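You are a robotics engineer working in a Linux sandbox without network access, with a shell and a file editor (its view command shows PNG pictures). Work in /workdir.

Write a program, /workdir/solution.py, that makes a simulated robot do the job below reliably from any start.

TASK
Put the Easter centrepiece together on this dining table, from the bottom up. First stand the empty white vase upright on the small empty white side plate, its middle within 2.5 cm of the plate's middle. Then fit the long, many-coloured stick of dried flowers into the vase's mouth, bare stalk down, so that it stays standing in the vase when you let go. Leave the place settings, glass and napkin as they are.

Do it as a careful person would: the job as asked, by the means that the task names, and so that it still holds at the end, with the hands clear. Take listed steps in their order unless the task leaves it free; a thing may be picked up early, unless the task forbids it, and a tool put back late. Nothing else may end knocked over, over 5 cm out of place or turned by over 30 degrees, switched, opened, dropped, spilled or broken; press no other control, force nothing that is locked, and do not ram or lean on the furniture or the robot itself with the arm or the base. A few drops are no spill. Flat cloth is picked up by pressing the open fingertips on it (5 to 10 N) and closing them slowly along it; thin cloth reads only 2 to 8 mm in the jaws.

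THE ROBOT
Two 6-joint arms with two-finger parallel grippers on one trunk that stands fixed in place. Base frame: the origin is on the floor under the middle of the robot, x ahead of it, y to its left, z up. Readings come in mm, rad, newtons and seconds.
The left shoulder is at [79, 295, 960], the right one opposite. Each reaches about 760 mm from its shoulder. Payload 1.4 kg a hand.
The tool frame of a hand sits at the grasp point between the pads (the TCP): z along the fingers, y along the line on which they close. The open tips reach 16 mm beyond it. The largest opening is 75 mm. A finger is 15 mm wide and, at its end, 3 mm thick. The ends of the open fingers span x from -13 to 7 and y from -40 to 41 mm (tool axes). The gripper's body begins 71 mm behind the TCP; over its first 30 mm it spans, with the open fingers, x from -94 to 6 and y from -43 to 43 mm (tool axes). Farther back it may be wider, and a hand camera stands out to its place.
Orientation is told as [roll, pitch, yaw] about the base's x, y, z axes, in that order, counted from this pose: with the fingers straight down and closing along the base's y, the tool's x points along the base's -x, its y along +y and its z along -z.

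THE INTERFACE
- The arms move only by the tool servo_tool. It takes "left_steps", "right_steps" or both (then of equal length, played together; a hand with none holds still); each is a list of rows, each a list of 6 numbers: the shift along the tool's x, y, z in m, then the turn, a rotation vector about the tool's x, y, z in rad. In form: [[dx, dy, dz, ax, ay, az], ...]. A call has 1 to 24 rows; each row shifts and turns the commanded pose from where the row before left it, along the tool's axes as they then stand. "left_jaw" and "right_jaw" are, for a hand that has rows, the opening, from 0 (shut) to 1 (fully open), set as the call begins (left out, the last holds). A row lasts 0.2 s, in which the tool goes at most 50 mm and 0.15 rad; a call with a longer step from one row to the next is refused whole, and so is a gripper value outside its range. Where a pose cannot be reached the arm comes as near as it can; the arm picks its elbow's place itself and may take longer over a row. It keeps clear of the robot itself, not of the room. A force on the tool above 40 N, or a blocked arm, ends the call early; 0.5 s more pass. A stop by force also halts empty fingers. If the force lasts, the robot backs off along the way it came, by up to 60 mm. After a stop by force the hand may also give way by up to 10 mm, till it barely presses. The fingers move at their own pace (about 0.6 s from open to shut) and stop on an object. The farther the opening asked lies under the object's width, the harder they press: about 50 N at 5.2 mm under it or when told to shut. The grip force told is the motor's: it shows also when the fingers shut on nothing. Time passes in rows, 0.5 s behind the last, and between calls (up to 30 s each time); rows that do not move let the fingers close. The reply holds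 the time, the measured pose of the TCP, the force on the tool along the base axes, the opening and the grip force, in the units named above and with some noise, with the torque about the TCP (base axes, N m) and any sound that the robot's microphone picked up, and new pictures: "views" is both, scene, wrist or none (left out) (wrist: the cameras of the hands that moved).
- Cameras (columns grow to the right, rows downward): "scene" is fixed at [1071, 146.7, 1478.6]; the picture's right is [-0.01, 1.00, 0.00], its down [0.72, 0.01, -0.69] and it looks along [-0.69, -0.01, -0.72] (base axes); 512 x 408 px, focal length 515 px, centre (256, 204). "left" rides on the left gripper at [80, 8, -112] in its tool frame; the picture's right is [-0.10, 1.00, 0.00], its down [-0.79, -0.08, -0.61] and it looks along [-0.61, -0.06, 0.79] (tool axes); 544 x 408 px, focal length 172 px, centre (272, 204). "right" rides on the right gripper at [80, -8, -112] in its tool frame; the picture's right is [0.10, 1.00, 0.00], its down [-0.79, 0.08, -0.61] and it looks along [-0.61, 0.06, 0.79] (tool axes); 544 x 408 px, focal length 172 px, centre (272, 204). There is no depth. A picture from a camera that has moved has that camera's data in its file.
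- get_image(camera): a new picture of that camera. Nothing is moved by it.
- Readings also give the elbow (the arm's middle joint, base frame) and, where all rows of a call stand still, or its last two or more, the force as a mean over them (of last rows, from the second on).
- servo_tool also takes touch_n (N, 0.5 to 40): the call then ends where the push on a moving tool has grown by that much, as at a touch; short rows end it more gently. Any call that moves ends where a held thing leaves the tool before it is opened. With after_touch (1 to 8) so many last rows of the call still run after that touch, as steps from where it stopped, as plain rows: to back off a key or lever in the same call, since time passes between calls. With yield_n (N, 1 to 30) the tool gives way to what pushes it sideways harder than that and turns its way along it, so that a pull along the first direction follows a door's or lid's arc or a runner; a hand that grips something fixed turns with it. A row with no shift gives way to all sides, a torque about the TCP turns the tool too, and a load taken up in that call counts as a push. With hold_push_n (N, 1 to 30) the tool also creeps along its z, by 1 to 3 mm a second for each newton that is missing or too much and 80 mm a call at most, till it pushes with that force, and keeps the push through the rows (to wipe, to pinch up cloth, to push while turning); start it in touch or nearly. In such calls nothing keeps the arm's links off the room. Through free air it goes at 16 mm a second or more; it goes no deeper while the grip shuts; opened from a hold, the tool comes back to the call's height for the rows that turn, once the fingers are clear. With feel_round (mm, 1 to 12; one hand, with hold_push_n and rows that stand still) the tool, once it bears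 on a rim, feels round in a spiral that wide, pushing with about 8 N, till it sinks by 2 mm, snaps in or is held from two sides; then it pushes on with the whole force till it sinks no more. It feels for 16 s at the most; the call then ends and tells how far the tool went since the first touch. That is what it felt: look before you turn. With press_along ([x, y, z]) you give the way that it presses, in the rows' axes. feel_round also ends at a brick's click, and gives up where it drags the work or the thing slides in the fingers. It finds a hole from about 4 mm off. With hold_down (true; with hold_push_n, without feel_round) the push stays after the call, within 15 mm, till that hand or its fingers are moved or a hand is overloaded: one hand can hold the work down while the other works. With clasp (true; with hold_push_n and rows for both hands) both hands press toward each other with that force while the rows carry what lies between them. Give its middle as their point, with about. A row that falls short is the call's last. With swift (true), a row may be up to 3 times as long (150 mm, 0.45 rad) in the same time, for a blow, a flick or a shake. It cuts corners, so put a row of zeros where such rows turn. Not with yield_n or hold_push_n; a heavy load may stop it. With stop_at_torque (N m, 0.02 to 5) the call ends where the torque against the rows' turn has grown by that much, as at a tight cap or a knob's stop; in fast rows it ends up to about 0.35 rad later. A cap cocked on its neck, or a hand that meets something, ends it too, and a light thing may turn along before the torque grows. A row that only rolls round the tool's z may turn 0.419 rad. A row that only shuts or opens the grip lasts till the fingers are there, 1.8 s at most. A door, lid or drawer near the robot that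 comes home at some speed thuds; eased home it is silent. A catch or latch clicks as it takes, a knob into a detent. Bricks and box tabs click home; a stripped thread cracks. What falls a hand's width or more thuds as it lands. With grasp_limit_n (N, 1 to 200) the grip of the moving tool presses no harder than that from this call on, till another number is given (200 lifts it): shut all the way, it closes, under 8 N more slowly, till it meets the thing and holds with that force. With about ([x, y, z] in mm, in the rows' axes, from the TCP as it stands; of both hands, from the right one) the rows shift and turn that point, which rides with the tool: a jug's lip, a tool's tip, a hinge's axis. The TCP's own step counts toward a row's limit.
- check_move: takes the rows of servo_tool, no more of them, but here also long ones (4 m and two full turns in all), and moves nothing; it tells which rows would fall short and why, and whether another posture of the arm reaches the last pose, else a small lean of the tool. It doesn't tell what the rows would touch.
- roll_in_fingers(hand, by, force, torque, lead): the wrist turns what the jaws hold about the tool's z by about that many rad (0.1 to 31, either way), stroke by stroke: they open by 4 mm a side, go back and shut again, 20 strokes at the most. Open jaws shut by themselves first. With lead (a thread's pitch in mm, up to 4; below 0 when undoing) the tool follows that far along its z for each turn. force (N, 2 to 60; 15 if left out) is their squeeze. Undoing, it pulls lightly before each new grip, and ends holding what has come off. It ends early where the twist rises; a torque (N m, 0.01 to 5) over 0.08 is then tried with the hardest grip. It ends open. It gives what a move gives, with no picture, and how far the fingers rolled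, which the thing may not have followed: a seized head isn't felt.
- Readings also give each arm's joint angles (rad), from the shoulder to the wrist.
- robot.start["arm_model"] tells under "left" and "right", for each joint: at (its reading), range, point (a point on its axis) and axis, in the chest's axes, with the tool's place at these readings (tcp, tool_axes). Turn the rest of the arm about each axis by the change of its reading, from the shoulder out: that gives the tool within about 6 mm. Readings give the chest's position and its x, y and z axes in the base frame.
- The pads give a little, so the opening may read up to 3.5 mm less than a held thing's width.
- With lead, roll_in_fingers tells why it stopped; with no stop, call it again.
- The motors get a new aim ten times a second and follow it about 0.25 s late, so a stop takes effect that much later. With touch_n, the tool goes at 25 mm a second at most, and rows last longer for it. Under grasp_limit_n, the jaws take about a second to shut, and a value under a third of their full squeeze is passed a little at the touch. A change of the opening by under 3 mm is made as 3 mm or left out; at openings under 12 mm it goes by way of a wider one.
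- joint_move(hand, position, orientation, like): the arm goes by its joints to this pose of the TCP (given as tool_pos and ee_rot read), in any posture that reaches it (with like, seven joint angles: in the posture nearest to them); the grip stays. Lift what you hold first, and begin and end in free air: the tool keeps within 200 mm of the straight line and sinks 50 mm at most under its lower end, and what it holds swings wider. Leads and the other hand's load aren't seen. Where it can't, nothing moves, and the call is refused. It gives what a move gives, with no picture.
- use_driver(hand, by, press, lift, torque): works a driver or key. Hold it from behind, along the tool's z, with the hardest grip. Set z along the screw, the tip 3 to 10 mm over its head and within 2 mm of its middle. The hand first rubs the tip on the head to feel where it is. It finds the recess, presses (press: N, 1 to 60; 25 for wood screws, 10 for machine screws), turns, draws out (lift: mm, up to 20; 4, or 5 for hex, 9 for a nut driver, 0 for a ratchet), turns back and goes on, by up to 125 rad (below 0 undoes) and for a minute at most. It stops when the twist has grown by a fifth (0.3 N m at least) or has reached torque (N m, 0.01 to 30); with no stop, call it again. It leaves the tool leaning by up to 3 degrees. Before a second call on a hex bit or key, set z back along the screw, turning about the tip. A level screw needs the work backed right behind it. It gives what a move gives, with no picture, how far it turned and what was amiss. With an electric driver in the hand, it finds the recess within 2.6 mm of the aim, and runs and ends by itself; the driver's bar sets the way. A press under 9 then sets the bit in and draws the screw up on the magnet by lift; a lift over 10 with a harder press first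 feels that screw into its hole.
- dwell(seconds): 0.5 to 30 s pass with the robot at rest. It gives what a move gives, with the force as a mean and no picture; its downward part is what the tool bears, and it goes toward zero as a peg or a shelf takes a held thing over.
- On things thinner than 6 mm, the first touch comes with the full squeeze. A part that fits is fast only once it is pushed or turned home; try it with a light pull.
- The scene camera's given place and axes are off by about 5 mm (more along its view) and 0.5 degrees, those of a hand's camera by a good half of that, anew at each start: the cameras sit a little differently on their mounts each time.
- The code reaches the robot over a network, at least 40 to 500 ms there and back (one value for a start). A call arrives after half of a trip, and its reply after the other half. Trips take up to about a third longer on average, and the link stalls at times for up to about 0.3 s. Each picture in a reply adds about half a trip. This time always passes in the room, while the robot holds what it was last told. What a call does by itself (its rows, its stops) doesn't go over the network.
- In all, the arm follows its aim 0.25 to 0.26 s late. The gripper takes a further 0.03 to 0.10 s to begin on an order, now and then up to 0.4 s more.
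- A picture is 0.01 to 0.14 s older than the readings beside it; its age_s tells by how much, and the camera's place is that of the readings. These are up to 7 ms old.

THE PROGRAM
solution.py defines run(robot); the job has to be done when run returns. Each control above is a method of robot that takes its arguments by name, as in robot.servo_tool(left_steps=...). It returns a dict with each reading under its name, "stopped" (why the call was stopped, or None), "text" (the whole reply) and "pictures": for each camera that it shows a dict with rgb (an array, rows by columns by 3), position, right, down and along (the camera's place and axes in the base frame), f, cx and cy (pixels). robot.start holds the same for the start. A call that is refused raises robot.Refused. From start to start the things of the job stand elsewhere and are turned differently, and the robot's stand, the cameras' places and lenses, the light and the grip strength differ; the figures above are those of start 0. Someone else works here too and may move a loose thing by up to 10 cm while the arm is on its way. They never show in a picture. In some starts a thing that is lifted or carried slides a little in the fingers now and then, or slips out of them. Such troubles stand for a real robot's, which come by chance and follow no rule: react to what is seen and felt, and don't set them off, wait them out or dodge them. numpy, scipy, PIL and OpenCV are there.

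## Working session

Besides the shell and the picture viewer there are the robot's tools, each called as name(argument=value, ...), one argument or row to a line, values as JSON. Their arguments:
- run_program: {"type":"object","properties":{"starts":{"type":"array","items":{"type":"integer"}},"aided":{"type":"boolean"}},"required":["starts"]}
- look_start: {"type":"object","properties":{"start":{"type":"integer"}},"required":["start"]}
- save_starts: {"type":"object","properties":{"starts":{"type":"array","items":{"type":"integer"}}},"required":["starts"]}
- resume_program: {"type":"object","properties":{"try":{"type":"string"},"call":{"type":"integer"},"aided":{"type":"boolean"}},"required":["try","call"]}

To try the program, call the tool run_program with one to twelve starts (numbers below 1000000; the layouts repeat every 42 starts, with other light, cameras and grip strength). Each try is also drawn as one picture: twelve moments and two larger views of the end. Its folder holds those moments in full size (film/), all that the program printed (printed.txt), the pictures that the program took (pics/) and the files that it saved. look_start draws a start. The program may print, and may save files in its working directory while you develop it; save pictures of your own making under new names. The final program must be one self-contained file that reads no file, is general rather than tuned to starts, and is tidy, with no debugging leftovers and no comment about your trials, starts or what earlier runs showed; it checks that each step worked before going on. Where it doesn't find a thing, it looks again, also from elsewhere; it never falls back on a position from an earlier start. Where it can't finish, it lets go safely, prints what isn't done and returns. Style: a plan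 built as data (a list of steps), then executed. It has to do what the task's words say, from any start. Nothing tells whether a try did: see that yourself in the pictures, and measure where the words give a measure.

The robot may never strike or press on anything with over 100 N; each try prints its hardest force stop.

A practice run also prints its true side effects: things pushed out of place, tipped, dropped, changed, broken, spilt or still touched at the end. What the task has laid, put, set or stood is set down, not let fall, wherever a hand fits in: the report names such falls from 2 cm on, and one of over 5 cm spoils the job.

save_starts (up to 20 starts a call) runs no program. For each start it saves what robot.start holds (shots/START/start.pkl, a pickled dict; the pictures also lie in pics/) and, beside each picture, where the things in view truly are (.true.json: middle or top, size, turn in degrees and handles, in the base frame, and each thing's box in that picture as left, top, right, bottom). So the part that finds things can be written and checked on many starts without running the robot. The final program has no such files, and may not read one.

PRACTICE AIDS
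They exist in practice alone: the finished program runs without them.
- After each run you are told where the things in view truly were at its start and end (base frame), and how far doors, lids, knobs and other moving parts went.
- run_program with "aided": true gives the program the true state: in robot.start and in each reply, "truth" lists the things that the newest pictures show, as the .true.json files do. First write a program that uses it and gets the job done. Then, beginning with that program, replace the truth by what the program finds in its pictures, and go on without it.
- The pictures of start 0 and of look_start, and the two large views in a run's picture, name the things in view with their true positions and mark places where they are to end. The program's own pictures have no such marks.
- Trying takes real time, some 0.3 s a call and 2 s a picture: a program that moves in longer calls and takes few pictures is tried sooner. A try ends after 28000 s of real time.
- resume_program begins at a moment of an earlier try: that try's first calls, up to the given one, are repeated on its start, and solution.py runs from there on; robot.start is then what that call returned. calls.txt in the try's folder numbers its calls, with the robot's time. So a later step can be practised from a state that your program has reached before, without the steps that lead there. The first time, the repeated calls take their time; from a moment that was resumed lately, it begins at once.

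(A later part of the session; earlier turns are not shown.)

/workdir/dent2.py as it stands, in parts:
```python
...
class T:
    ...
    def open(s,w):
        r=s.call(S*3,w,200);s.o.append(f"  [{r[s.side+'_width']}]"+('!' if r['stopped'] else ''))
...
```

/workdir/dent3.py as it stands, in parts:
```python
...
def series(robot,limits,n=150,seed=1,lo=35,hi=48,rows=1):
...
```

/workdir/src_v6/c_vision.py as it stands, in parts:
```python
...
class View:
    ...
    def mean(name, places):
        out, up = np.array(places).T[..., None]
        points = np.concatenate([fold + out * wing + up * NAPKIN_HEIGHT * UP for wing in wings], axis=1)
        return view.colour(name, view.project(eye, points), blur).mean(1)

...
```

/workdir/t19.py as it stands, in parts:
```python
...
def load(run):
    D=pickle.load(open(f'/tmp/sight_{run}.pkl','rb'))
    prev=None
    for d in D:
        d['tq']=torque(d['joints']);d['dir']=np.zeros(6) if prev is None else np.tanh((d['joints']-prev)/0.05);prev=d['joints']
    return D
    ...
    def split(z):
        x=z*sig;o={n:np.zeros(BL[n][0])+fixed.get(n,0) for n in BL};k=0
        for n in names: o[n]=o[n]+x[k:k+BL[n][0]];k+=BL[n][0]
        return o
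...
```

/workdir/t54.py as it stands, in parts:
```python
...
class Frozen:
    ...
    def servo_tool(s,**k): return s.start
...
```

```bash
cd /workdir && for r in 055 056 057 058 059 060 061 062; do echo == $r; cut -c1-600 runs/$r*/dent.txt | head -5; done
```

```text
== 055
  PX 19.3
36.0>35.9/0.1,35.9/0.0 32.0>31.8/0.1,31.8/0.2 28.5>26.8/0.4,26.8/0.9 48.0>47.9/0.2,47.9/0.0   PX 22.9
31.0>30.8/0.0,30.8/0.1 27.5>27.0/1.7!,27.0/1.8 31.0>31.0/0.0,31.0/0.0 27.5>26.7/2.5!,26.7/1.4 32.5>32.7/0.1,32.7/0.0 27.5>26.1/2.4!,26.1/1.7 32.5>32.1/0.0,32.1/0.1 27.5>27.1/1.1!,27.3/1.2 34.5>34.4/0.0,34.4/0.0 27.5>27.4/0.7!,27.4/1.2 34.5>34.5/0.0,34.5/0.1 27.5>25.9/2.6!,25.9/2.5 37.5>37.9/0.1,37.9/0.1 27.5>26.4/1.5!,26.4/1.6 37.5>37.4/0.0,37.4/0.1 27.5>26.2/2.4!,26.2/2.4 48.0>48.3/0.0,48.3/0.0   PX 22.0
33.0>33.3/0.1,33.3/0.1 28.0>26.6/1.7!,26.6/2.0 33.0>33.4/0.1,33.4/0.0 28.0>26.6/2.4,26.6/1.6 32.0>32.5/0.0,32.5/0.0 27.0>25.9/2.6!,25.9/2.5 32.0>31.9/0.1,31.9/0.0 27.0>26.2/1.9!,26.2/1.9 31.5>31.3/0.1,31.3/0.1 26.5>26.6/2.5,26.6/2.2 31.5>31.6/0.1,31.6/0.1 26.5>25.2/2.9!,25.3/3.3 31.0>31.3/0.1,31.3/0.1 26.0>25.3/2.6!,25.3/3.4 31.0>31.3/0.0,31.3/0.1 26.0>25.6/3.1!,25.6/3.0 30.5>30.6/0.0,30.6/0.1 25.5>23.8/5.4!,23.8/5.6 30.5>30.8/0.0,30.8/0.1 25.5>23.6/5.7!,25.1/0.0 48.0>48.1/0.1,48.1/0.1   PX 18.0
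42.5>42.1/0.1,42.1/0.0 27.5>27.1/0.1,27.1/0.0 42.5>42.1/0.0,42.1/0.1 27.5>27.1/0.1,27.1/0.0 47.5>47.1/0.0,47.1/0.1 27.5>27.1/0.1,27.1/0.1 47.5>47.1/0.1,47.1/0.0 27.5>27.1/0.0,27.1/0.0 48.0>48.1/0.0,48.1/0.1   PX 19.6
== 056
  PX 42.1
36.0>36.0/0.1,36.0/0.0 32.0>32.0/0.0,32.0/0.0 28.5>29.8/1.5!,28.6/0.1! 48.0>47.4/0.1,47.4/0.0   PX 36.7
31.0>30.4/0.1,30.4/0.1 27.5>27.5/0.0,27.5/0.0 31.0>30.4/0.1,30.4/0.0 27.5>27.5/0.1,27.5/0.0 32.5>32.5/0.0,32.5/0.0 27.5>27.5/0.1,27.5/0.2 32.5>32.5/0.1,32.5/0.0 27.5>27.5/0.0,27.5/0.1 34.5>34.5/0.0,34.5/0.0 27.5>27.5/0.1,27.5/0.1 34.5>34.5/0.0,34.5/0.0 27.5>27.5/0.1,27.5/0.0 37.5>37.6/0.1,37.6/0.1 27.5>27.5/0.1,27.5/0.1 37.5>37.6/0.0,37.6/0.2 27.5>27.5/0.1,27.5/0.1 48.0>47.4/0.1,47.4/0.1   PX 36.7
33.0>32.5/0.1,32.5/0.1 28.0>27.5/0.0,27.5/0.1 33.0>32.5/0.1,32.5/0.1 28.0>27.5/0.1,27.5/0.0 32.0>32.5/0.0,32.5/0.1 27.0>26.5/0.3,26.5/0.7 32.0>31.6/0.1,31.6/0.1 27.0>26.7/0.7,26.7/0.6 31.5>31.6/0.1,31.6/0.1 26.5>26.2/0.0,26.2/0.1 31.5>31.3/0.1,31.3/0.0 26.5>26.2/0.1,26.2/0.1 31.0>31.3/0.1,31.3/0.0 26.0>26.2/0.1,26.2/0.1 31.0>31.3/0.2,31.3/0.1 26.0>26.2/0.0,26.2/0.1 30.5>30.3/0.0,30.3/0.1 25.5>25.3/0.8,25.3/0.8 30.5>30.3/0.2,30.3/0.0 25.5>25.3/0.7,25.3/0.7 48.0>48.5/0.1,48.5/0.1   PX 34.1
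42.5>42.3/0.0,42.3/0.2 27.5>27.4/0.0,27.4/0.0 42.5>42.3/0.0,42.3/0.1 27.5>27.4/0.1,27.4/0.0 47.5>47.4/0.1,47.4/0.0 27.5>27.4/0.0,27.4/0.1 47.5>47.4/0.1,47.4/0.0 27.5>27.4/0.0,27.4/0.1 48.0>48.5/0.0,48.5/0.0   PX 34.0
== 057
  PX 20.1
  [39.8] 28.5@1.5>28.1/1.6,27.9/0.8,27.9/0.7   [43.9] 28.5@1.5>29.1/1.2,28.8/1.0,28.8/0.4   [35.9] 28.5@1.5>27.1/2.1,27.1/1.5,27.1/1.7   [43.2] 28.5@1.5>28.3/1.9,28.3/0.8,28.3/0.8!   [37.4] 28.5@1.5>28.5/1.2,28.3/0.5,28.3/0.6!   [38.4] 28.5@1.5>28.6/0.9,28.5/0.9,28.5/0.5!   [42.4] 28.5@1.5>27.9/1.7,27.8/1.3,27.8/1.1   [38.9] 28.5@1.5>28.9/1.1,28.8/0.4,28.9/0.7   PX 23.9
  [39.8] 28.5@3.5>28.1/0.7,28.1/0.9,28.1/1.1   [34.9] 28.5@3.5>27.0/2.2,26.8/1.8,26.8/1.4   [41.9] 28.5@3.5>27.4/2.4,27.1/2.0,27.1/1.2   [40.2] 28.5@3.5>28.3/0.7!,28.3/1.0,28.3/0.5   [38.2] 28.5@3.5>27.1/2.1,27.0/1.7,27.0/1.7   [42.0] 28.5@3.5>27.4/1.5,27.3/1.4,27.3/1.2   [37.4] 28.5@3.5>28.5/1.1,28.3/0.9,28.3/0.5!   [39.4] 28.5@3.5>27.4/4.0,26.8/1.3,26.8/1.5   PX 23.6
  [35.9] 27.5@1.5>27.1/1.7!,27.1/2.0,27.1/1.7   [38.2] 27.5@1.5>26.8/7.6,27.9/0.1,27.9/0.0!   [36.9] 27.5@1.5>27.9/0.1,27.9/0.0,27.9/0.1   [36.9] 27.5@1.5>28.1/0.1,28.1/0.1,28.1/0.1   [42.0] 27.5@1.5>26.1/1.2,26.1/0.5,26.1/0.6   [37.0] 27.5@1.5>28.1/0.0,28.1/0.0,28.1/0.1   [39.1] 27.5@1.5>26.2/0.8,26.1/0.3,26.2/0.6   [44.2] 27.5@1.5>26.2/0.6,26.2/0.8,26.2/0.8   PX 20.9
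  [43.2] 27.5@3.5>28.2/0.0,28.2/0.1,28.2/0.0   [41.2] 27.5@3.5>26.6/0.4,26.6/0.3,26.6/0.6   [39.4] 27.5@3.5>27.4/0.1,27.4/0.1,27.4/0.1   [37.5] 27.5@3.5>28.5/0.0,28.5/0.1,28.5/0.1   [36.4] 27.5@3.5>27.4/0.0,27.4/0.0,27.4/0.1   [43.5] 27.5@3.5>28.6/0.0,28.6/0.1,28.6/0.1   [39.6] 27.5@3.5>26.6/0.4,26.6/0.2,26.6/0.2   [35.5] 27.5@3.5>26.7/0.8,26.7/0.6,26.7/0.2   PX 21.8
== 058
  PX 42.4
  [40.0] 28.5@1.5>28.4/1.6,28.6/1.6,28.4/2.1!   [43.4] 28.5@1.5>28.7/1.0,28.7/1.5,28.7/0.9   [36.7] 28.5@1.5>26.9/2.6!,26.9/3.6,26.9/3.2   [43.9] 28.5@1.5>29.1/1.1,29.1/1.2,29.1/1.0   [38.1] 28.5@1.5>29.2/1.0,28.6/1.4,28.6/1.5!   [38.4] 28.5@1.5>28.1/7.2,23.0/21.1,28.2/0.0!   [42.3] 28.5@1.5>27.4/0.3,27.4/0.4,27.4/0.5   [38.4] 28.5@1.5>26.5/1.2,26.5/0.5,27.0/2.0   PX 36.8
  [39.8] 28.5@3.5>27.9/0.1,27.9/0.0,27.9/0.0   [34.9] 28.5@3.5>28.9/0.1,28.9/0.1,28.9/0.1   [41.8] 28.5@3.5>28.9/0.1,28.9/0.0,28.9/0.1   [40.0] 28.5@3.5>28.1/0.0,28.1/0.1,28.1/0.1   [38.1] 28.5@3.5>28.1/0.1,28.1/0.0,28.1/0.0   [42.0] 28.5@3.5>27.2/0.1,27.2/0.7,27.2/0.6   [38.2] 28.5@3.5>29.2/0.0,29.2/0.1,29.2/0.0   [39.3] 28.5@3.5>27.4/0.3,27.4/0.2,27.4/0.7   PX 36.9
  [36.4] 27.5@1.5>27.4/1.0,27.4/0.2,27.4/1.1   [38.4] 27.5@1.5>26.7/1.0,26.7/0.6,26.7/0.1   [36.7] 27.5@1.5>27.7/0.0,27.7/0.1,27.7/0.0   [37.7] 27.5@1.5>25.8/0.6,25.8/1.0,25.8/0.7   [41.8] 27.5@1.5>27.0/0.8,27.0/0.3,27.0/0.3   [38.1] 27.5@1.5>26.4/0.9,26.4/0.6,26.4/0.7   [39.3] 27.5@1.5>27.4/0.5,27.4/0.8,27.4/1.1   [43.4] 27.5@1.5>25.8/1.4,28.6/0.0,25.7/0.5   PX 36.6
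  [43.5] 27.5@3.5>26.0/1.5,25.8/1.2,25.8/1.3   [41.8] 27.5@3.5>27.4/0.5,27.4/0.1,27.4/0.6   [40.5] 27.5@3.5>28.4/0.0,28.4/0.1,28.4/0.1   [37.4] 27.5@3.5>25.8/1.3,25.8/1.0,25.8/1.1   [36.7] 27.5@3.5>26.9/0.5,26.9/0.8,26.9/0.5   [43.9] 27.5@3.5>26.2/0.9,26.2/1.1,26.2/1.5   [40.1] 27.5@3.5>28.1/0.0,28.1/0.2,28.1/0.0   [36.0] 27.5@3.5>26.2/0.7,26.2/1.0,26.2/0.9   PX 36.7
== 059
  PX 20.1
  [39.8] 0.0@1>28.1/1.3,27.9/0.9,27.9/0.7   [43.9] 0.0@1>25.5/2.9,25.5/3.1,25.5/2.6   [36.4] 0.0@1>27.8/1.2,27.8/0.7,27.8/1.0   [43.8] 0.0@1>27.9/1.3,27.9/0.7,27.9/1.0   [37.9] 0.0@1>25.5/2.9,25.5/3.6,25.5/2.9   [38.5] 0.0@1>27.0/2.3,27.0/1.7,27.0/1.7   [42.9] 0.0@1>28.2/0.7,28.2/0.7,28.2/1.0   [39.1] 0.0@1>27.4/0.9,27.4/1.5,27.4/1.6   PX 24.3
  [40.4] 0.0@1>28.6/0.4,24.4/5.1,24.4/5.2   [35.5] 0.0@1>27.0/2.7,26.8/1.3,26.8/1.4   [41.9] 0.0@1>27.1/1.1,27.1/1.7,27.1/1.4   [40.2] 0.0@1>28.3/0.7,28.3/1.0,28.3/0.7   [38.2] 0.0@1>26.2/5.2,25.9/2.9,25.9/2.9   [41.9] 0.0@1>27.1/1.9,27.1/1.9,27.1/0.9   [38.2] 0.0@1>27.6/11.6,25.8/2.6,25.8/3.2   [38.9] 0.0@1>25.1/6.7,24.6/5.1,24.6/5.5   PX 23.2
  [36.6] 0.0@1>26.8/1.7,26.8/1.3,26.8/2.1   [38.9] 0.0@1>27.1/1.4,27.1/1.6,27.1/1.3   [37.2] 0.0@1>28.3/0.9,28.3/0.5,28.3/1.1   [37.4] 0.0@1>27.4/1.6,27.4/1.8,27.4/1.8   [41.5] 0.0@1>27.1/1.3,26.8/1.1,26.8/1.4   [37.9] 0.0@1>24.6/6.1,24.4/5.0,24.4/5.0   [39.4] 0.0@1>26.4/4.4,25.9/2.1,25.9/2.9   [43.9] 0.0@1>25.6/3.2,25.6/3.4,25.6/3.5   PX 23.8
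  [43.6] 0.0@1>27.8/1.2,27.8/1.0,27.8/1.0   [41.9] 0.0@1>27.1/1.7,27.1/1.7,27.1/2.1   [40.2] 0.0@1>28.3/0.5,28.3/1.2,28.3/0.1   [37.4] 0.0@1>28.5/0.7,28.5/0.8,28.5/0.6   [36.4] 0.0@1>27.8/0.7,27.8/0.8,27.8/1.4   [43.6] 0.0@1>27.9/1.0,27.9/1.1,27.9/1.2   [39.9] 0.0@1>27.1/1.8,27.1/2.0,27.1/0.9   [36.1] 0.0@1>27.4/1.7,27.4/1.2,27.4/1.2   PX 24.8
== 060
  PX 42.4
  [40.0] 0.0@1>27.0/3.2,27.0/2.9,27.0/2.9   [44.0] 0.0@1>29.2/1.2,29.2/1.0,29.2/0.9   [36.2] 0.0@1>29.4/0.3,29.4/1.3,29.4/0.9   [43.4] 0.0@1>26.5/3.6,26.5/3.5,26.5/3.8   [37.6] 0.0@1>28.7/1.2,28.9/1.8,28.9/1.6   [38.9] 0.0@1>29.1/1.4,29.1/0.7,29.1/1.3   [42.2] 0.0@1>29.2/1.3,29.2/1.1,29.2/1.0   [38.2] 0.0@1>29.4/1.1,29.4/0.7,29.4/0.8   PX 42.0
  [40.5] 0.0@1>28.7/1.4,28.7/0.8,28.7/1.6   [35.7] 0.0@1>28.9/0.5,29.1/1.3,29.1/1.5   [42.0] 0.0@1>29.1/1.1,29.2/1.2,29.2/1.2   [40.1] 0.0@1>27.0/3.0,27.0/2.7,27.0/3.2   [38.1] 0.0@1>27.0/2.8,27.0/3.0,27.0/3.3   [42.2] 0.0@1>30.3/0.3,26.7/3.2,26.7/3.6   [37.7] 0.0@1>28.9/1.0,28.9/1.1,28.9/2.3   [38.9] 0.0@1>30.1/0.9,27.5/7.9,25.5/5.6   PX 41.5
  [36.6] 0.0@1>28.1/7.0,27.2/2.8,27.2/2.3   [38.2] 0.0@1>29.4/0.7,29.4/1.0,29.4/1.3   [36.4] 0.0@1>29.6/0.8,29.6/0.8,29.6/1.1   [37.6] 0.0@1>28.7/0.8,28.7/1.4,28.7/1.6   [41.8] 0.0@1>29.9/0.6,29.9/0.3,29.9/0.5   [38.1] 0.0@1>26.9/3.7,26.9/3.1,26.9/3.0   [38.9] 0.0@1>26.5/3.4,26.5/3.5,26.5/3.8   [43.5] 0.0@1>28.7/1.2,28.7/1.7,28.7/2.0   PX 41.8
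  [43.9] 0.0@1>29.1/1.1,29.1/1.4,29.1/1.5   [41.1] 0.0@1>29.2/0.7,29.2/0.9,29.2/1.1   [40.3] 0.0@1>28.6/1.1,28.6/1.5,28.6/1.4   [37.6] 0.0@1>28.7/1.3,28.9/1.3,28.9/2.0   [36.9] 0.0@1>26.9/3.4,26.9/3.1,26.9/3.2   [43.9] 0.0@1>26.9/2.9,26.9/3.0,26.9/3.2   [40.0] 0.0@1>29.9/1.0,29.9/0.1,29.9/0.8   [36.0] 0.0@1>30.1/0.7,30.1/0.4,30.1/0.3   PX 41.7
== 061
  PX 20.1
  [39.8] 26.8@7.5>26.2/4.9,25.8/2.9,25.8/2.5!   [43.8] 26.8@7.5>26.6/2.1!,26.6/2.2,26.6/1.6   [36.6] 26.8@7.5>25.8/2.8!,25.8/2.5,25.8/2.6   [43.8] 26.8@7.5>26.7/2.2!,26.7/1.6,26.7/2.0   [37.6] 26.8@7.5>26.6/1.8!,26.6/2.5,26.6/1.5   [38.5] 26.8@7.5>27.1/1.9,27.0/2.2,27.0/1.5   [42.0] 26.8@7.5>26.8/10.2,25.5/2.9,25.5/3.7!   [38.5] 26.8@7.5>27.1/1.9,27.0/1.8,27.0/1.9   PX 23.8
  [40.0] 26.8@7.5>25.9/2.6!,25.9/2.9,25.9/2.3   [34.9] 26.8@7.5>26.8/2.4,26.8/1.6,26.8/2.4!   [41.9] 26.8@7.5>26.6/1.9!,26.6/2.4,26.6/2.0   [39.6] 26.8@7.5>25.9/3.0!,25.9/3.0,25.9/2.8   [37.9] 26.8@7.5>26.7/1.9!,26.7/2.1,26.7/2.1   [41.7] 26.8@7.5>27.0/2.4,27.1/1.8,27.1/2.2   [38.1] 26.8@7.5>26.8/1.8!,26.8/1.8,26.8/2.2   [38.9] 26.8@7.5>27.4/2.5,27.0/14.1,27.0/0.1!   PX 20.8
  [36.0] 26.8@7.5>27.0/0.1,27.0/0.0,27.0/0.1   [39.0] 26.8@7.5>26.1/0.3,25.9/0.1,25.9/0.3   [37.0] 26.8@7.5>28.1/0.1,28.1/0.2,28.1/0.0   [37.0] 26.8@7.5>28.1/0.1,28.1/0.1,28.1/0.0   [42.1] 26.8@7.5>26.4/0.3,26.4/0.5,26.4/0.2   [37.4] 26.8@7.5>28.3/0.2,28.3/0.0,28.3/0.0   [39.4] 26.8@7.5>27.4/0.1,27.4/0.1,27.4/0.1   [43.4] 26.8@7.5>28.5/0.1,28.5/0.1,28.5/0.1   PX 20.0
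  [43.5] 26.8@7.5>25.8/0.8,25.6/0.2,25.6/0.4   [41.7] 26.8@7.5>26.8/0.0,26.8/0.1,26.8/0.0   [39.8] 26.8@7.5>27.9/0.1,27.9/0.1,27.9/0.0   [37.9] 26.8@7.5>26.6/0.4,26.6/0.4,26.6/0.1   [36.4] 26.8@7.5>27.8/0.1,27.8/0.1,27.8/0.1   [43.6] 26.8@7.5>25.8/0.2,25.8/0.3,25.8/0.2   [39.8] 26.8@7.5>28.1/0.1,28.1/0.2,28.1/0.0   [36.0] 26.8@7.5>27.1/0.1,27.1/0.1,27.1/0.0   PX 21.4
== 062
  PX 42.4
  [40.0] 28.0@7.5>26.5/3.8!,26.5/3.3,26.5/3.9   [43.5] 28.0@7.5>26.5/3.4!,26.7/3.5,26.7/2.9   [36.7] 28.0@7.5>26.5/3.4!,26.5/3.7,26.5/3.3   [43.5] 28.0@7.5>26.9/3.1!,26.9/2.8,26.9/3.1   [37.9] 28.0@7.5>27.9/7.1,27.0/3.2,27.0/2.8   [38.9] 28.0@7.5>27.9/2.7,27.9/2.6,27.9/2.0!   [42.8] 28.0@7.5>26.5/4.1!,26.5/3.6,26.5/3.4   [38.4] 28.0@7.5>27.4/2.1,27.4/2.4,27.4/2.6   PX 42.0
  [40.5] 28.0@7.5>26.5/3.1!,26.5/4.3,26.5/3.0   [35.5] 28.0@7.5>27.5/2.6,27.5/2.0,27.5/2.7   [41.5] 28.0@7.5>27.0/5.4,26.7/3.2,26.7/3.7!   [39.8] 28.0@7.5>26.5/3.9!,26.5/3.1,26.5/3.9   [37.6] 28.0@7.5>26.9/3.1!,26.9/3.4,26.9/3.1   [41.8] 28.0@7.5>27.9/2.2!,28.2/0.0,28.2/0.0   [37.2] 28.0@7.5>27.4/0.5,27.4/0.2,27.4/0.2   [39.3] 28.0@7.5>27.4/0.1,27.4/0.1,27.4/0.1   PX 36.0
  [36.4] 28.0@7.5>27.4/0.2,27.4/0.1,27.4/0.0   [38.4] 28.0@7.5>29.4/0.1,29.4/0.1,29.4/0.1   [36.4] 28.0@7.5>29.4/0.1,29.4/0.1,29.4/0.1   [37.4] 28.0@7.5>27.4/0.1,27.4/0.1,27.4/0.0   [41.5] 28.0@7.5>29.6/0.0,29.6/0.1,29.6/0.1   [37.6] 28.0@7.5>28.7/0.0,28.7/0.1,28.7/0.1   [39.8] 28.0@7.5>27.9/0.1,27.9/0.0,27.9/0.1   [43.9] 28.0@7.5>27.9/0.0,27.9/0.0,27.9/0.0   PX 36.0
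  [43.9] 28.0@7.5>28.9/0.1,28.9/0.0,28.9/0.0   [41.8] 28.0@7.5>27.0/0.9,27.0/0.3,27.0/0.5   [40.0] 28.0@7.5>28.2/0.0,28.2/0.0,28.2/0.2   [37.2] 28.0@7.5>28.9/0.0,28.9/0.1,28.9/0.1   [36.9] 28.0@7.5>27.9/0.0,27.9/0.0,27.9/0.1   [43.9] 28.0@7.5>29.2/0.0,29.2/0.1,29.2/0.1   [39.3] 28.0@7.5>27.5/0.0,27.5/0.1,27.5/0.0   [36.6] 28.0@7.5>29.6/0.0,29.6/0.0,29.6/0.0   PX 35.9
```

```bash
cd /workdir && cat gl.py; python3 gl.py 075 076 077 086 095 096 098 2>&1 | cut -c1-260
```

```text
import pickle,sys
for run in sys.argv[1:]:
    o=[];on=None
    for n,k,r in pickle.load(open(f'runs/{run}/log.pkl','rb')):
        for s in('left','right'):
            if s+'_steps' in k and k.get('grasp_limit_n',200)<50: on=s;o.append(f"\n  #{n} lim{k['grasp_limit_n']} {s[0]}:")
            if on==s and k.get(s+'_jaw',0)>0.55: on=None
        if on: o.append(f"{r[on+'_width']}/{r[on+'_finger_force']}"+('!' if r['stopped'] else ''))
    print(run,*o)
Traceback (most recent call last):
  File "/workdir/gl.py", line 4, in <module>
    for n,k,r in pickle.load(open(f'runs/{run}/log.pkl','rb')):
                             ~~~~^^^^^^^^^^^^^^^^^^^^^^^^^^^^
FileNotFoundError: [Errno 2] No such file or directory: 'runs/075/log.pkl'
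```

```bash
cd /workdir && cat > t55.py <<'E'
import pickle,numpy as np,collections
runs=('063_start119','065_start119','064_start101','066_start101','091_start209','092_start211')
for r in runs:
    L=pickle.load(open(f'runs/{r}/series.pkl','rb'))
    for l in sorted({e[0] for e in L}):
        F=np.array([e[-1][-1][2] for e in L if e[0]==l])
        print(r,l,len(F),np.histogram(F,[0,.6,.9,1.3,1.8,2.4,4,30])[0])
E
python3 t55.py
```

```text
063_start119 2.5 27 [ 0  0  0  1  3  8 15]
065_start119 1 47 [ 7  5  7 12  7  5  4]
065_start119 2 46 [ 4  1  3 10 17  7  4]
064_start101 2.5 84 [ 0  1  1  5 13 20 44]
066_start101 1 52 [10  4  9 15  8  4  1]
066_start101 2 51 [ 5  2  5 14  8 12  5]
091_start209 1.3 15 [0 3 3 1 2 5 1]
091_start209 1.6 14 [0 2 2 3 1 3 3]
091_start209 2.0 14 [0 0 0 1 1 8 4]
092_start211 1.3 40 [ 0  1 10 10 11  5  3]
092_start211 1.6 40 [ 0  3  5 13  8 10  1]
092_start211 2.0 40 [ 0  0  0  8 14 11  7]
```

```bash
cd /workdir && python3 gl.py $(cd runs; ls -d 07[5-7]_* 086_* 095_* 098_* | while read d; do [ -f $d/log.pkl ] && echo $d; done) 2>&1 | cut -c1-230
```

```text
075_start11 
  #39 lim1.0 l: 24.5/4.2 24.5/4.2 24.5/4.3 24.5/4.0 24.1/3.2 24.1/2.9 24.1/2.9 
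  #63 lim2.5 l: 26.2/4.6 26.2/4.8 26.2/4.3 26.2/5.2 26.2/5.2 26.2/5.2 26.2/5.0 26.2/5.2 26.2/4.6 26.2/4.8 26.2/4.8 26.2/4.4 26.2/4.1 26.2/4.7 26.2/4.8
075_start3 
  #65 lim1.0 l: 29.1/0.7 29.1/0.9 29.1/1.1 29.1/0.3 29.0/0.0 29.0/0.0 29.0/0.1 
  #87 lim1.0 l: 25.0/4.8 24.9/4.3 24.9/38.3 25.6/0.4 25.5/0.1 25.5/0.0 
  #108 lim1.0 l: 21.0/5.0 21.0/4.7 24.3/1.4 23.6/11.7 21.4/0.7! 21.6/0.9 21.7/0.6 21.6/0.2 21.6/0.4 
  #135 lim1.0 l: 25.2/2.1 25.2/2.6 25.2/2.6 25.1/1.3 24.8/0.3 24.8/0.0 
  #157 lim1.0 l: 26.1/2.3 26.1/2.0 26.1/2.1 25.9/1.0 25.7/0.0 25.7/0.1 
  #178 lim2.5 l: 26.4/2.8 26.4/3.1 26.4/2.6 25.9/0.1 25.9/0.0 25.9/0.0 25.9/0.0 25.9/0.0 25.9/0.1 25.9/0.0 
  #202 lim2.5 l: 28.3/5.6 28.3/5.8 28.3/5.6 28.3/5.7 28.3/5.7 28.3/6.1 28.3/6.1 28.3/5.6 28.3/5.7 28.3/5.8 28.3/6.0 28.3/6.1 28.3/5.6 28.3/5.9 28.3/5.6 28.3/6.0
075_start6 
  #63 lim1.0 l: 24.3/5.9 21.3/4.2 21.3/4.4 21.3/4.8 21.3/4.1 21.3/3.5 21.3/4.0 21.3/3.6 
  #94 lim1.0 l: 32.1/1.2 32.1/1.4 32.1/0.6 32.1/0.7 32.1/0.0 32.1/0.1 32.1/0.0 
  #116 lim1.0 l: 24.9/3.9 24.9/3.8 24.9/4.6 24.9/4.0 24.3/1.0 24.3/1.7 
  #138 lim2.5 l: 29.1/4.8 29.1/4.3 28.8/4.4 29.1/4.3 29.1/4.2 29.1/3.9 29.1/4.1 29.1/4.2 29.1/4.4 29.1/4.4 28.8/4.2 29.1/4.2 29.1/4.8 29.1/3.6 28.8/4.2 28.8/4.3 28.8/4.2 28.8/4.6 28.8/3.6 28.8/4.2 28.8/3.9
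075_start9 
  #39 lim1.0 l: 25.9/3.8 25.9/3.5 25.9/3.6 25.9/3.0 25.5/1.9 25.5/2.0 25.5/1.9 
  #62 lim2.5 l: 25.9/4.9 25.9/5.8 25.9/4.5 25.9/5.3 25.9/5.5 25.9/5.5 25.9/5.6 25.9/5.0 25.9/5.0 25.9/5.6 25.9/5.2 25.9/5.6 25.9/5.2 25.9/5.4 25.9/5.2 25.9/5.4
076_start3 
  #66 lim2.5 l: 25.7/2.8 25.6/2.8 25.6/2.4 25.6/2.3 25.6/1.9 25.5/2.4 25.6/2.4 
  #89 lim2.5 l: 26.0/5.6 26.1/5.7 26.1/6.1 26.1/5.6 26.1/5.6 26.1/6.0 26.1/5.8 26.1/5.7 26.1/6.2 26.1/6.0 26.0/5.4 26.0/5.5 26.1/5.6 26.1/5.8 26.1/5.4 26.0/5.0
076_start6 
  #64 lim2.5 l: 24.0/4.8 24.0/4.2 24.0/4.1 24.0/4.2 23.7/4.4 24.0/4.1 24.0/4.0 
  #87 lim2.5 l: 26.7/4.4 26.7/4.4 26.7/4.5 26.7/4.8 26.7/4.7 26.7/4.6 26.7/4.5 26.7/4.2 26.7/4.5 26.7/4.1 26.7/4.3 26.7/4.1 26.7/4.6 26.7/4.2 26.7/4.5 26.7/4.0 26.7/4.2 26.7/4.3
077_start200 
  #42 lim2.5 l: 24.1/4.0 24.4/4.9 27.7/1.5 24.9/1.1! 24.9/0.8 24.9/0.4 24.9/0.9 
  #66 lim2.5 l: 23.0/4.0 23.0/3.6 23.0/4.1 23.0/4.2 22.3/0.8 22.3/1.0 22.3/0.8 
  #89 lim2.5 l: 29.8/3.3 29.8/3.3 29.8/3.8 29.8/3.6 29.8/2.8 29.8/3.0 29.8/3.3 29.8/3.3 29.8/3.2 29.8/3.4 29.8/3.1 29.8/3.5 29.8/3.6 29.8/3.5 29.8/3.3 29.8/3.7
077_start201 
  #42 lim2.5 l: 25.5/2.1 25.5/2.7 25.5/2.0 25.5/2.1 25.2/1.8 25.2/2.2 25.2/1.4 
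  #65 lim2.5 l: 30.8/1.5 26.0/4.6 26.0/4.3 26.0/4.4 26.0/4.1 26.0/4.6 26.0/4.0 26.0/4.2 26.0/4.1 26.0/5.1 26.0/4.8 26.0/4.9 26.0/4.1 26.0/4.3 26.0/4.4 26.0/4.5 26.0/4.1
077_start202 
  #46 lim2.5 l: 25.8/5.3 25.8/5.3 25.8/5.4 25.8/5.4 25.6/4.8 25.5/4.2 25.5/4.3 
  #69 lim2.5 l: 29.0/1.3 29.0/1.5 34.0/0.1 34.0/0.1 34.0/0.1 
  #74 lim2.5 l: 28.6/2.2 28.6/2.2 28.6/1.6 28.6/2.5 28.6/1.8 28.6/2.2 28.6/2.1 28.6/2.5 28.6/2.5 28.6/1.7 28.6/2.7 28.6/2.7 28.6/1.9 28.6/2.1 28.6/2.3 28.6/1.6
077_start203 
  #64 lim2.5 l: 27.0/4.2 27.0/4.4 27.0/3.1 26.9/3.4 26.5/0.9 26.5/1.7 26.5/1.3 
  #87 lim2.5 l: 29.1/2.3 29.1/1.8 34.1/0.0 34.1/0.1 34.1/0.0 
  #92 lim2.5 l: 27.9/3.2 27.9/3.6 27.9/2.7 27.9/3.6 27.9/3.8 27.9/4.2 27.9/4.5 27.9/3.3 27.9/3.2 27.9/3.7 27.9/3.7 27.9/4.1 27.9/3.7 27.9/4.0 27.9/3.5 27.9/3.4
077_start204 
  #41 lim2.5 l: 26.1/2.5 26.1/3.1 26.1/2.6 25.7/2.0 25.7/0.9 25.7/1.2 25.7/2.0 
  #65 lim2.5 l: 25.0/6.1 25.0/6.0 25.0/4.9 25.0/6.5 25.0/6.2 25.0/5.7 25.0/6.2 25.0/6.2 25.0/5.9 25.0/5.8 25.0/6.6 25.0/6.4 25.0/6.6 25.0/5.5 25.0/5.8
077_start205 
  #40 lim2.5 l: 23.4/6.5 23.5/6.3 23.5/6.9 23.1/4.3 23.1/4.5 23.1/4.5 23.1/4.1 
  #63 lim2.5 l: 25.4/5.1 25.4/5.2 25.4/4.3 25.4/5.1 25.4/4.9 25.4/5.1 25.4/4.7 25.4/5.4 25.4/5.8 25.4/5.3 25.4/5.0 25.4/4.9 25.4/4.9 25.4/4.8 25.4/4.8 25.4/4.7
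077_start206 
  #41 lim2.5 l: 26.8/4.8 26.8/5.3 26.8/4.8 26.8/4.8 26.8/4.5 26.8/4.7 26.8/4.5 
  #64 lim2.5 l: 25.6/6.2 25.6/5.8 25.6/5.9 25.6/5.9 25.6/6.5 25.6/5.7 25.6/6.6 25.6/6.7 25.6/6.3 25.6/5.8 25.6/6.2 25.6/6.0 25.6/5.8 25.6/6.2 25.6/6.2 25.6/6.3
077_start208 
  #40 lim2.5 l: 23.4/5.8 23.4/5.2 26.6/1.4 25.4/2.3 23.8/0.3! 23.8/0.0 23.6/0.1 
  #77 lim2.5 l: 22.5/3.7 22.5/4.0 22.5/4.1 22.3/3.5 22.3/3.3 22.3/3.1
086_start200 
  #41 lim2.5 l: 25.9/5.5 26.0/6.1 26.0/6.0 26.0/6.0 25.2/1.9 25.2/1.9 25.2/2.5 
  #65 lim2.5 l: 26.0/4.4 26.0/4.9 26.0/4.8 26.2/5.0 26.0/4.5 27.4/0.0 23.9/4.3! 23.9/4.1 23.8/3.7 23.9/3.7 
  #92 lim2.5 l: 26.0/4.5 26.0/4.7 26.0/4.7 26.0/5.3 26.0/4.8 26.0/4.5 26.0/4.7 26.0/4.7 26.0/5.3 26.0/3.4 26.0/4.1 26.0/4.2 26.0/4.6 26.0/3.9 26.0/3.9 25.9/4.0
086_start208 
  #41 lim2.5 l: 27.4/1.6 27.4/2.0 27.4/1.6 27.2/0.7 27.2/1.1 27.2/0.8 27.2/0.2 
  #65 lim2.5 l: 26.1/5.4 26.1/5.7 26.3/5.5 26.3/6.2 26.3/5.6 26.3/5.2 26.3/5.4 26.3/5.4 26.3/5.7 26.3/5.0 26.3/5.5 26.3/5.9 26.3/5.5 26.3/5.6 25.9/5.3
086_start209 
  #39 lim2.5 l: 21.8/0.4 20.2/4.9 20.2/5.2 20.2/5.8 19.9/3.5 19.9/4.1 19.7/3.6 19.7/3.6 
  #63 lim2.5 l: 21.1/5.1 21.1/4.8 21.1/5.4 21.1/4.6 21.1/4.9 21.1/4.2 21.1/4.3 21.1/4.5 21.1/4.7 21.1/4.4 21.1/4.7 21.1/4.5 21.1/4.2 21.1/4.7 20.9/4.6
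086_start210 
  #41 lim2.5 l: 25.4/2.4 25.4/2.1 25.4/2.2 25.4/2.1 25.1/2.2 25.4/1.3 25.4/2.1 
  #65 lim2.5 l: 26.2/5.1 26.2/4.7 26.2/5.2 26.2/4.9 26.2/5.2 26.2/5.2 26.2/5.2 26.2/4.7 26.2/4.2 26.2/4.7 26.2/5.2 26.2/4.7 26.2/4.9 26.2/4.3 26.2/4.3
086_start211 
  #42 lim2.5 l: 25.9/4.8 25.9/5.1 25.9/5.1 25.9/5.0 25.3/1.7 25.3/1.8 25.4/2.2 
  #66 lim2.5 l: 25.4/4.9 25.4/4.8 25.4/5.1 25.4/4.9 25.4/4.6 25.4/5.1 25.4/4.7 25.4/4.8 25.4/5.1 25.4/4.9 25.4/4.8 25.4/5.5 25.4/5.1 25.4/5.3 25.4/4.5 25.4/5.0
086_start212 
  #40 lim2.5 l: 27.0/1.4 27.0/1.5 27.0/2.1 27.0/1.6 26.9/1.0 26.9/0.8 26.9/1.3 
  #63 lim2.5 l: 26.0/4.7 26.0/4.9 26.0/5.5 25.2/0.0! 25.2/0.0 25.2/0.1 
  #86 lim2.5 l: 25.8/5.7 25.8/6.8 25.8/6.2 25.8/5.4 25.8/5.4 25.8/5.5 25.8/4.8 25.8/5.7 25.8/5.8 25.8/5.6 25.8/5.6 25.8/4.9 25.8/5.3 25.8/5.4 25.8/5.7 25.8/5.1
086_start213 
  #94 lim2.5 l: 22.5/4.7 22.5/5.1 22.5/4.5 22.5/5.1 22.5/4.8 22.5/4.8 22.5/4.4 
  #118 lim2.5 l: 23.9/5.7 23.9/5.1 23.9/5.1 23.9/4.4 23.9/4.9 23.9/5.0 23.9/5.0 23.9/4.8 23.9/4.9 23.7/3.2 23.5/3.2 
  #146 lim2.5 l: 21.0/15.0 18.5/3.4 18.6/6.1 18.6/6.2 18.6/5.7 18.6/6.2 18.6/5.8 18.6/5.6 18.6/5.4 18.6/5.4 18.6/5.6 18.5/4.8 18.5/5.5 18.5/5.2 18.3/4.1 18.3/4.4 18.1/3.2
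086_start216 
  #46 lim2.5 l: 25.4/2.8 25.4/2.0 25.4/2.6 25.4/2.6 25.4/2.5 25.4/1.8 25.4/1.8 
  #71 lim2.5 l: 29.4/1.7 29.4/1.4 34.3/0.0 34.3/0.0 34.3/0.0 
  #76 lim2.5 l: 28.1/3.6 28.1/3.6 28.1/3.3 28.1/3.0 28.1/3.2 28.1/3.4 28.1/3.0 28.1/2.8 28.1/3.4 28.1/3.2 28.1/3.1 28.1/3.0 28.1/3.2 28.1/3.1 28.1/3.4 28.1/2.7 28.1/3.0 28.1/3.4
095_start208 
  #58 lim1.7 l: 27.2/2.0 27.2/1.9 27.2/1.2 27.2/1.9 27.2/1.7 27.2/1.3 27.2/1.6 27.2/1.3 27.2/1.4 27.2/1.3 27.2/1.5 27.2/2.0 27.4/1.5 27.4/1.1 27.2/0.5
095_start209 
  #55 lim1.7 l: 25.4/3.1 25.4/2.5 25.4/3.1 25.4/3.0 25.4/3.3 25.4/3.0 25.4/2.6 25.4/2.7 25.4/3.1 25.4/3.3 25.4/2.9 25.4/3.3 25.4/3.5 25.4/3.5 25.4/2.8 25.2/2.2
095_start213 
  #154 lim1.7 l: 28.8/3.6 28.8/3.2 28.8/3.5 28.8/3.3 28.8/3.4 28.8/2.7 28.8/3.1 28.8/2.9 28.7/3.0! 28.7/3.1 28.8/3.7 28.8/3.2 28.8/2.7 28.8/2.9 28.8/2.9 28.8/2.9 
  #428 lim1.7 l: 26.5/1.6 26.5/0.7 31.4/0.0 31.4/0.1 31.4/0.0 
  #433 lim1.7 l: 25.1/2.4 25.1/2.4 25.1/2.4 25.1/1.9 25.1/2.8 25.1/2.3 25.1/2.2 25.1/3.0 25.1/2.4 25.1/2.3 25.1/2.2 25.1/2.5 25.1/1.9 25.1/2.2 25.1/2.2
095_start216 
  #58 lim1.7 l: 26.7/4.2 26.7/3.9 26.7/4.2 26.7/5.0 26.7/4.9 26.7/4.3 26.7/4.9 26.7/4.7 26.7/4.5 26.7/4.4 26.7/4.6 26.7/4.7 26.7/5.0 26.7/4.5 26.7/4.7 26.7/4.7 26.7/4.5 26.7/4.5
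095_start217 
  #81 lim1.7 l: 26.9/4.0 26.9/4.1 26.9/4.1 26.9/4.4 26.9/4.5 26.9/4.0 26.9/4.1 26.9/4.0 26.8/3.8 26.7/1.9 26.7/2.7 26.7/2.9 26.7/2.9 26.7/3.7 26.7/2.8 26.7/2.1
095_start218 
  #86 lim1.7 l: 28.8/1.2 28.8/1.8 28.8/1.9 28.8/1.5 28.8/1.9 28.8/1.9 28.8/1.8 28.8/1.6 29.0/1.2 28.8/1.4 28.8/1.3 28.8/1.4 28.8/2.2 28.8/1.8 28.8/1.6
098_start121 
  #114 lim1.7 l: 23.8/3.9 23.8/4.4 23.8/3.6 23.8/4.0 23.8/4.0 23.8/3.1 23.8/3.5 23.8/3.6 23.8/4.1 23.8/3.7 23.8/3.7 23.8/3.7 23.8/3.6 23.8/3.3 23.8/3.7 23.8/3.4
098_start123 
  #101 lim1.7 l: 24.4/1.4 24.4/1.4 24.4/1.7 24.4/1.6 24.4/1.7 24.4/1.7 24.4/1.6 24.4/1.1 24.4/1.6 24.4/1.3 24.4/1.6 24.4/1.3 24.4/1.2 24.4/0.8 24.3/1.4
098_start124 
  #57 lim1.7 l: 25.4/2.1 25.6/2.4 27.9/6.1 26.2/2.2 26.0/1.4 26.0/1.8 26.0/1.8 26.2/1.7 26.2/1.5 26.0/1.5 26.0/1.9 26.0/2.2 26.0/2.3 26.0/1.8 26.0/1.8
098_start126 
  #59 lim1.7 l: 29.2/1.7 29.2/1.8 29.2/1.6 29.2/1.5 29.2/1.6 29.2/1.4 29.2/1.4 29.2/1.3 29.2/1.8 29.2/1.9 29.2/1.6 29.2/1.3 29.2/2.4 29.2/1.8 29.2/1.6 29.2/1.7
098_start127 
  #56 lim1.7 l: 29.2/1.9 29.2/1.6 29.2/1.6 29.2/1.6 29.2/1.6 29.2/1.8 29.2/1.2 29.2/1.7 29.2/1.5 29.2/1.2 29.2/1.4 29.2/1.0 29.2/1.7 29.2/1.7 29.2/1.3 29.2/1.4
098_start128 
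  #56 lim1.7 l: 29.1/1.5 29.1/1.7 29.1/1.6 29.1/1.4 29.1/1.9 29.1/1.3 29.1/1.4 29.1/1.2 29.1/0.1 29.1/0.0 29.1/0.1 29.1/0.0 29.1/0.1 29.1/0.0 
  #93 lim1.7 l: 32.2/0.9 32.2/1.2 32.2/0.8 32.2/1.5 32.2/0.7 32.2/1.0 32.2/1.0 32.2/1.0 31.9/0.1 31.9/0.1 31.9/0.0 31.9/0.0 31.9/0.0 31.9/0.1 
  #122 lim1.7 l: 30.4/1.8 30.4/1.7 30.4/1.7 30.1/0.1 30.1/0.1 30.1/0.0 30.1/0.1 30.1/0.0 30.1/0.1 30.1/0.2 
  #149 lim1.7 l: 25.7/2.6 25.7/2.4 25.7/2.0 25.7/1.9 25.7/2.5 25.7/2.6 25.7/2.6 25.7/2.4 25.7/2.4 25.7/2.4 25.7/2.4 25.7/2.0 25.7/2.0 25.7/2.2 25.7/1.8 25.7/2.2
```

```bash
cd /workdir && cat > tc.py <<'E'
import sys,pickle;sys.path.insert(0,"/workdir")
import numpy as np
S=[[0.]*6]
def series3(robot,limits,n=200,seed=1):
    rng=np.random.default_rng(seed);log=[];w=36
    for k in range(n):
        L=limits[k%len(limits)];o=w+rng.uniform(5,12)
        r=robot.servo_tool(left_steps=S*3,left_jaw=o/75);c0=r['clock'];tr=[]
        r=robot.servo_tool(left_steps=S,left_jaw=0.,grasp_limit_n=L);tr.append((r['clock']-c0,r['left_width'],r['left_finger_force']))
        for rows in (6,1):
            r=robot.servo_tool(left_steps=S*rows);tr.append((r['clock']-c0,r['left_width'],r['left_finger_force']))
        w=r['left_width']
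        log.append((L,o,tr));pickle.dump(log,open('series.pkl','wb'))
        if w<19: break
        w=min(w,36)
    robot.servo_tool(left_steps=S*3,left_jaw=48/75)
E
cat > solution.py <<'E'
import sys;sys.path.insert(0,"/workdir")
from tc import *
def run(robot): series3(robot,[1])
E
cat > t56.py <<'E'
import pickle,numpy as np,sys,glob
for r in sys.argv[1:]:
    L=pickle.load(open(glob.glob(f'runs/{r}*/series.pkl')[0],'rb'))
    F=np.array([(e[-1][-1][2]+e[-1][-2][2])/2 for e in L]);w=np.array([e[-1][-1][1] for e in L]);c=w+F/1.26
    print(r,len(L),'c:',*['%.1f'%np.median(c[k:k+10]) for k in range(0,len(c),10)])
    for l in sorted({e[0] for e in L},key=str): m=np.array([e[0]==l for e in L]);print('  L',l,np.histogram(F[m],[0,.6,.9,1.3,1.8,2.4,4,30])[0])
    ds=[]
    for i,e in enumerate(L):
        last=max([0]+ds);pre=c[max(last,i-6):i];c0=np.median(pre) if len(pre) else c[i]
        if i>0 and np.median(c[i:i+4])<c0-1.1 and c[i]<c0-1.0: ds.append(i);print('  dent',i,e[0],f'gap {e[1]-c0:.1f} c {c0:.1f}->{np.median(c[i:i+4]):.1f}',[(round(t[0],1),)+tuple(t[1:]) for t in e[-1][:4]],'prev',L[i-1][0],[tuple(t[1:]) for t in L[i-1][-1]][:4])
E
```

```text
(no output)
```

resume_program(
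  try="098_start127",
  call=55,
)

```text
start 127: the program ran to its end; ended at 1202 s after 801 calls; force stops 0; side effects: easter palm broken; picture: runs/100_start127/film.png
truly, at the start (base frame, mm): vase middle [643.0, 187.0, 820.0], turned 124.0 degrees; side plate middle [488.0, -64.0, 768.0], turned 135.0 degrees; dried flower palm middle [429.0, 12.0, 775.0], turned -135.0 degrees; folded daffodil napkin middle [374.0, 45.0, 837.0], turned -133.0 degrees; tall glass middle [352.0, 76.0, 828.0], turned 135.0 degrees; sausage slice middle [386.0, 353.0, 773.0], turned 135.0 degrees; soup plate middle [382.0, 322.0, 784.0], turned 126.0 degrees; glass charger plate middle [382.0, 325.0, 770.0], turned -154.0 degrees; boiled egg half middle [395.0, 309.0, 777.0], turned 39.0 degrees; fork middle [490.0, 498.0, 766.0], turned -48.0 degrees; soup spoon middle [206.0, 223.0, 766.0], turned -42.0 degrees
truly, at the end (base frame, mm): vase middle [490.0, -67.0, 824.0], turned 105.0 degrees; side plate middle [488.0, -64.0, 768.0], turned 135.0 degrees; dried flower palm middle [568.0, 152.0, 775.0], turned -132.0 degrees; folded daffodil napkin middle [374.0, 45.0, 837.0], turned -133.0 degrees; tall glass middle [352.0, 76.0, 828.0], turned 135.0 degrees; boiled egg half middle [395.0, 309.0, 777.0], turned 39.0 degrees; soup plate middle [382.0, 322.0, 784.0], turned 126.0 degrees; glass charger plate middle [382.0, 325.0, 770.0], turned -154.0 degrees; sausage slice middle [386.0, 353.0, 773.0], turned 135.0 degrees; sausage slice middle [794.0, -57.0, 773.0], turned 135.0 degrees; glass charger plate middle [792.0, -85.0, 770.0], turned 118.0 degrees; soup plate middle [793.0, -84.0, 784.0], turned -70.0 degrees; soup spoon middle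 [206.0, 223.0, 766.0], turned -42.0 degrees; fork middle [682.0, -262.0, 766.0], turned 137.0 degrees; boiled egg half middle [806.0, -100.0, 777.0], turned 43.0 degrees; soup spoon middle [962.0, 18.0, 766.0], turned 136.0 degrees
```

resume_program(
  try="095_start209",
  call=54,
)

```text
start 209: the program ran to its end; ended at 265 s after 85 calls; force stops 0; side effects: easter palm broken; easter palm is still touched; picture: runs/101_start209/film.png
truly, at the start (base frame, mm): vase middle [716.0, 181.0, 820.0], turned -70.0 degrees; side plate middle [559.0, -64.0, 768.0], turned 135.0 degrees; dried flower palm middle [500.0, 12.0, 775.0], turned -135.0 degrees; soup spoon middle [277.0, 223.0, 766.0], turned -42.0 degrees; tall glass middle [423.0, 76.0, 828.0], turned 135.0 degrees; folded daffodil napkin middle [444.0, 45.0, 837.0], turned -133.0 degrees; soup plate middle [452.0, 322.0, 784.0], turned 126.0 degrees; boiled egg half middle [466.0, 309.0, 777.0], turned 39.0 degrees; glass charger plate middle [453.0, 325.0, 770.0], turned -154.0 degrees; sausage slice middle [457.0, 353.0, 773.0], turned 135.0 degrees
truly, at the end (base frame, mm): vase middle [559.0, -67.0, 824.0], turned -72.0 degrees; side plate middle [559.0, -64.0, 768.0], turned 135.0 degrees; dried flower palm middle [665.0, 179.0, 774.0], turned -134.0 degrees; vase top [559.0, -67.0, 770.0], turned -72.0 degrees; folded daffodil napkin middle [444.0, 45.0, 837.0], turned -133.0 degrees; tall glass middle [423.0, 76.0, 828.0], turned 135.0 degrees; boiled egg half middle [466.0, 309.0, 777.0], turned 39.0 degrees; soup plate middle [452.0, 322.0, 784.0], turned 126.0 degrees; glass charger plate middle [453.0, 325.0, 770.0], turned -154.0 degrees; sausage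 slice middle [457.0, 353.0, 773.0], turned 135.0 degrees; sausage slice middle [865.0, -57.0, 773.0], turned 135.0 degrees; glass charger plate middle [863.0, -85.0, 770.0], turned 118.0 degrees; soup plate middle [864.0, -84.0, 784.0], turned -70.0 degrees; fork middle [561.0, 498.0, 766.0], turned -48.0 degrees; boiled egg half middle [877.0, -100.0, 777.0], turned 43.0 degrees; fork middle [753.0, -262.0, 766.0], turned 137.0 degrees
```

```bash
cd /workdir; python3 t56.py 100 101
```

```text
100 200 c: 30.7 30.7 30.8 30.8 29.2 26.2 26.5 26.2 25.6 25.4 25.2 25.0 24.6 24.3 24.1 24.1 24.1 24.3 24.1 24.3
  L 1 [ 9 33 45 44 26 22 21]
  dent 44 1 gap 9.4 c 30.6->28.7 [(2.1, 25.2, 9.7), (3.9, 25.2, 4.2), (5.3, 25.2, 5.0)] prev 1 [(29.2, 2.0), (29.2, 2.1), (29.2, 2.1)]
  dent 51 1 gap 9.8 c 28.7->26.2 [(1.9, 24.8, 13.7), (4.4, 22.0, 5.9), (5.7, 22.0, 4.8)] prev 1 [(29.2, 0.5), (28.0, 1.2), (28.0, 1.1)]
101 21 c: 24.8 24.6 25.1
  L 1 [0 4 2 6 1 3 5]
  dent 2 1 gap 5.7 c 28.6->25.2 [(1.1, 28.6, 0.6), (3.4, 21.1, 4.5), (4.2, 21.1, 4.4)] prev 1 [(28.3, 1.0), (28.3, 0.8), (28.3, 1.4)]
```

```bash
cd /workdir && cat >> tc.py <<'E'
def ease(robot,n,force,seed=0,side='left'):
    rng=np.random.default_rng(seed);log=[];y0=a0=0;first=34
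    def call(rows,w=None):
        return robot.servo_tool(**{side+'_steps':rows},**({side+'_jaw':w/75} if w is not None else {}))
    for k in range(n):
        y,a=rng.uniform(-3,3),rng.uniform(-.04,.04)
        if k%4==0:
            call(S,48);r=call([[0,0,0,0,0,-a0],[0,(y-y0)/1000,0,0,0,0],[0,0,0,0,0,a]]);y0,a0=y,a;first=34
        else: r=call(S,first+5)
        tr=[]
        def order(d):
            nonlocal r
            c=r['clock'];w=r[side+'_width'];r=call(S*2,None if d is None else w+d)
            tr.append((d,r[side+'_width'],r[side+'_finger_force'],bool(r['stopped']),r['clock']-c));return r[side+'_finger_force']
        f=order(round(first-r[side+'_width']))
        for j in range(12):
            f=np.mean([order(None) for _ in range(3 if f>0.25 else 1)]+[f])
            if f>force or r[side+'_width']<19: break
            order(4 if f<0.2 else 5);order(-1.9);f=order(-1.9)
        first=r[side+'_width']+1
        log.append((f,tr));pickle.dump(log,open('series.pkl','wb'))
        if r[side+'_width']<19: break
    call(S*3,48)
E
cat > solution.py <<'E'
import sys;sys.path.insert(0,"/workdir")
from tc import *
def run(robot): ease(robot,40,1.5)
E
cat > t57.py <<'E'
import sys,pickle,glob,numpy as np
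for run in sys.argv[1].split(','):
    log=pickle.load(open(glob.glob(f'runs/{run}*/series.pkl')[0],'rb'))
    print(run,len(log),*[f'{tr[-1][1]}/{f:.1f}({tr[-1][1]+f/1.26:.1f})' for f,tr in log])
    odd=[]
    for k,(f,tr) in enumerate(log):
        for a,b in zip(tr,tr[1:]):
            exp=0 if b[0] is None else -3 if b[0]<0 else b[0]
            if abs(b[1]-a[1]-exp)>0.55: odd.append(f'[{k}: {a[1]}/{a[2]} {b[0]} {b[1]}/{b[2]}{"!"*b[3]} {b[4]:.1f}s]')
    print(' odd',len(odd),*odd[:20])
    print(' stops',sum(t[3] and t[0] is not None for f,tr in log for t in tr),'late',sum(t[3] and t[0] is None for f,tr in log for t in tr))
    for k in map(int,sys.argv[2:]): print(k,*[f'{w}/{f}'+'!'*s for d,w,f,s,t in log[k][1]])
E
```

```text
(no output)
```

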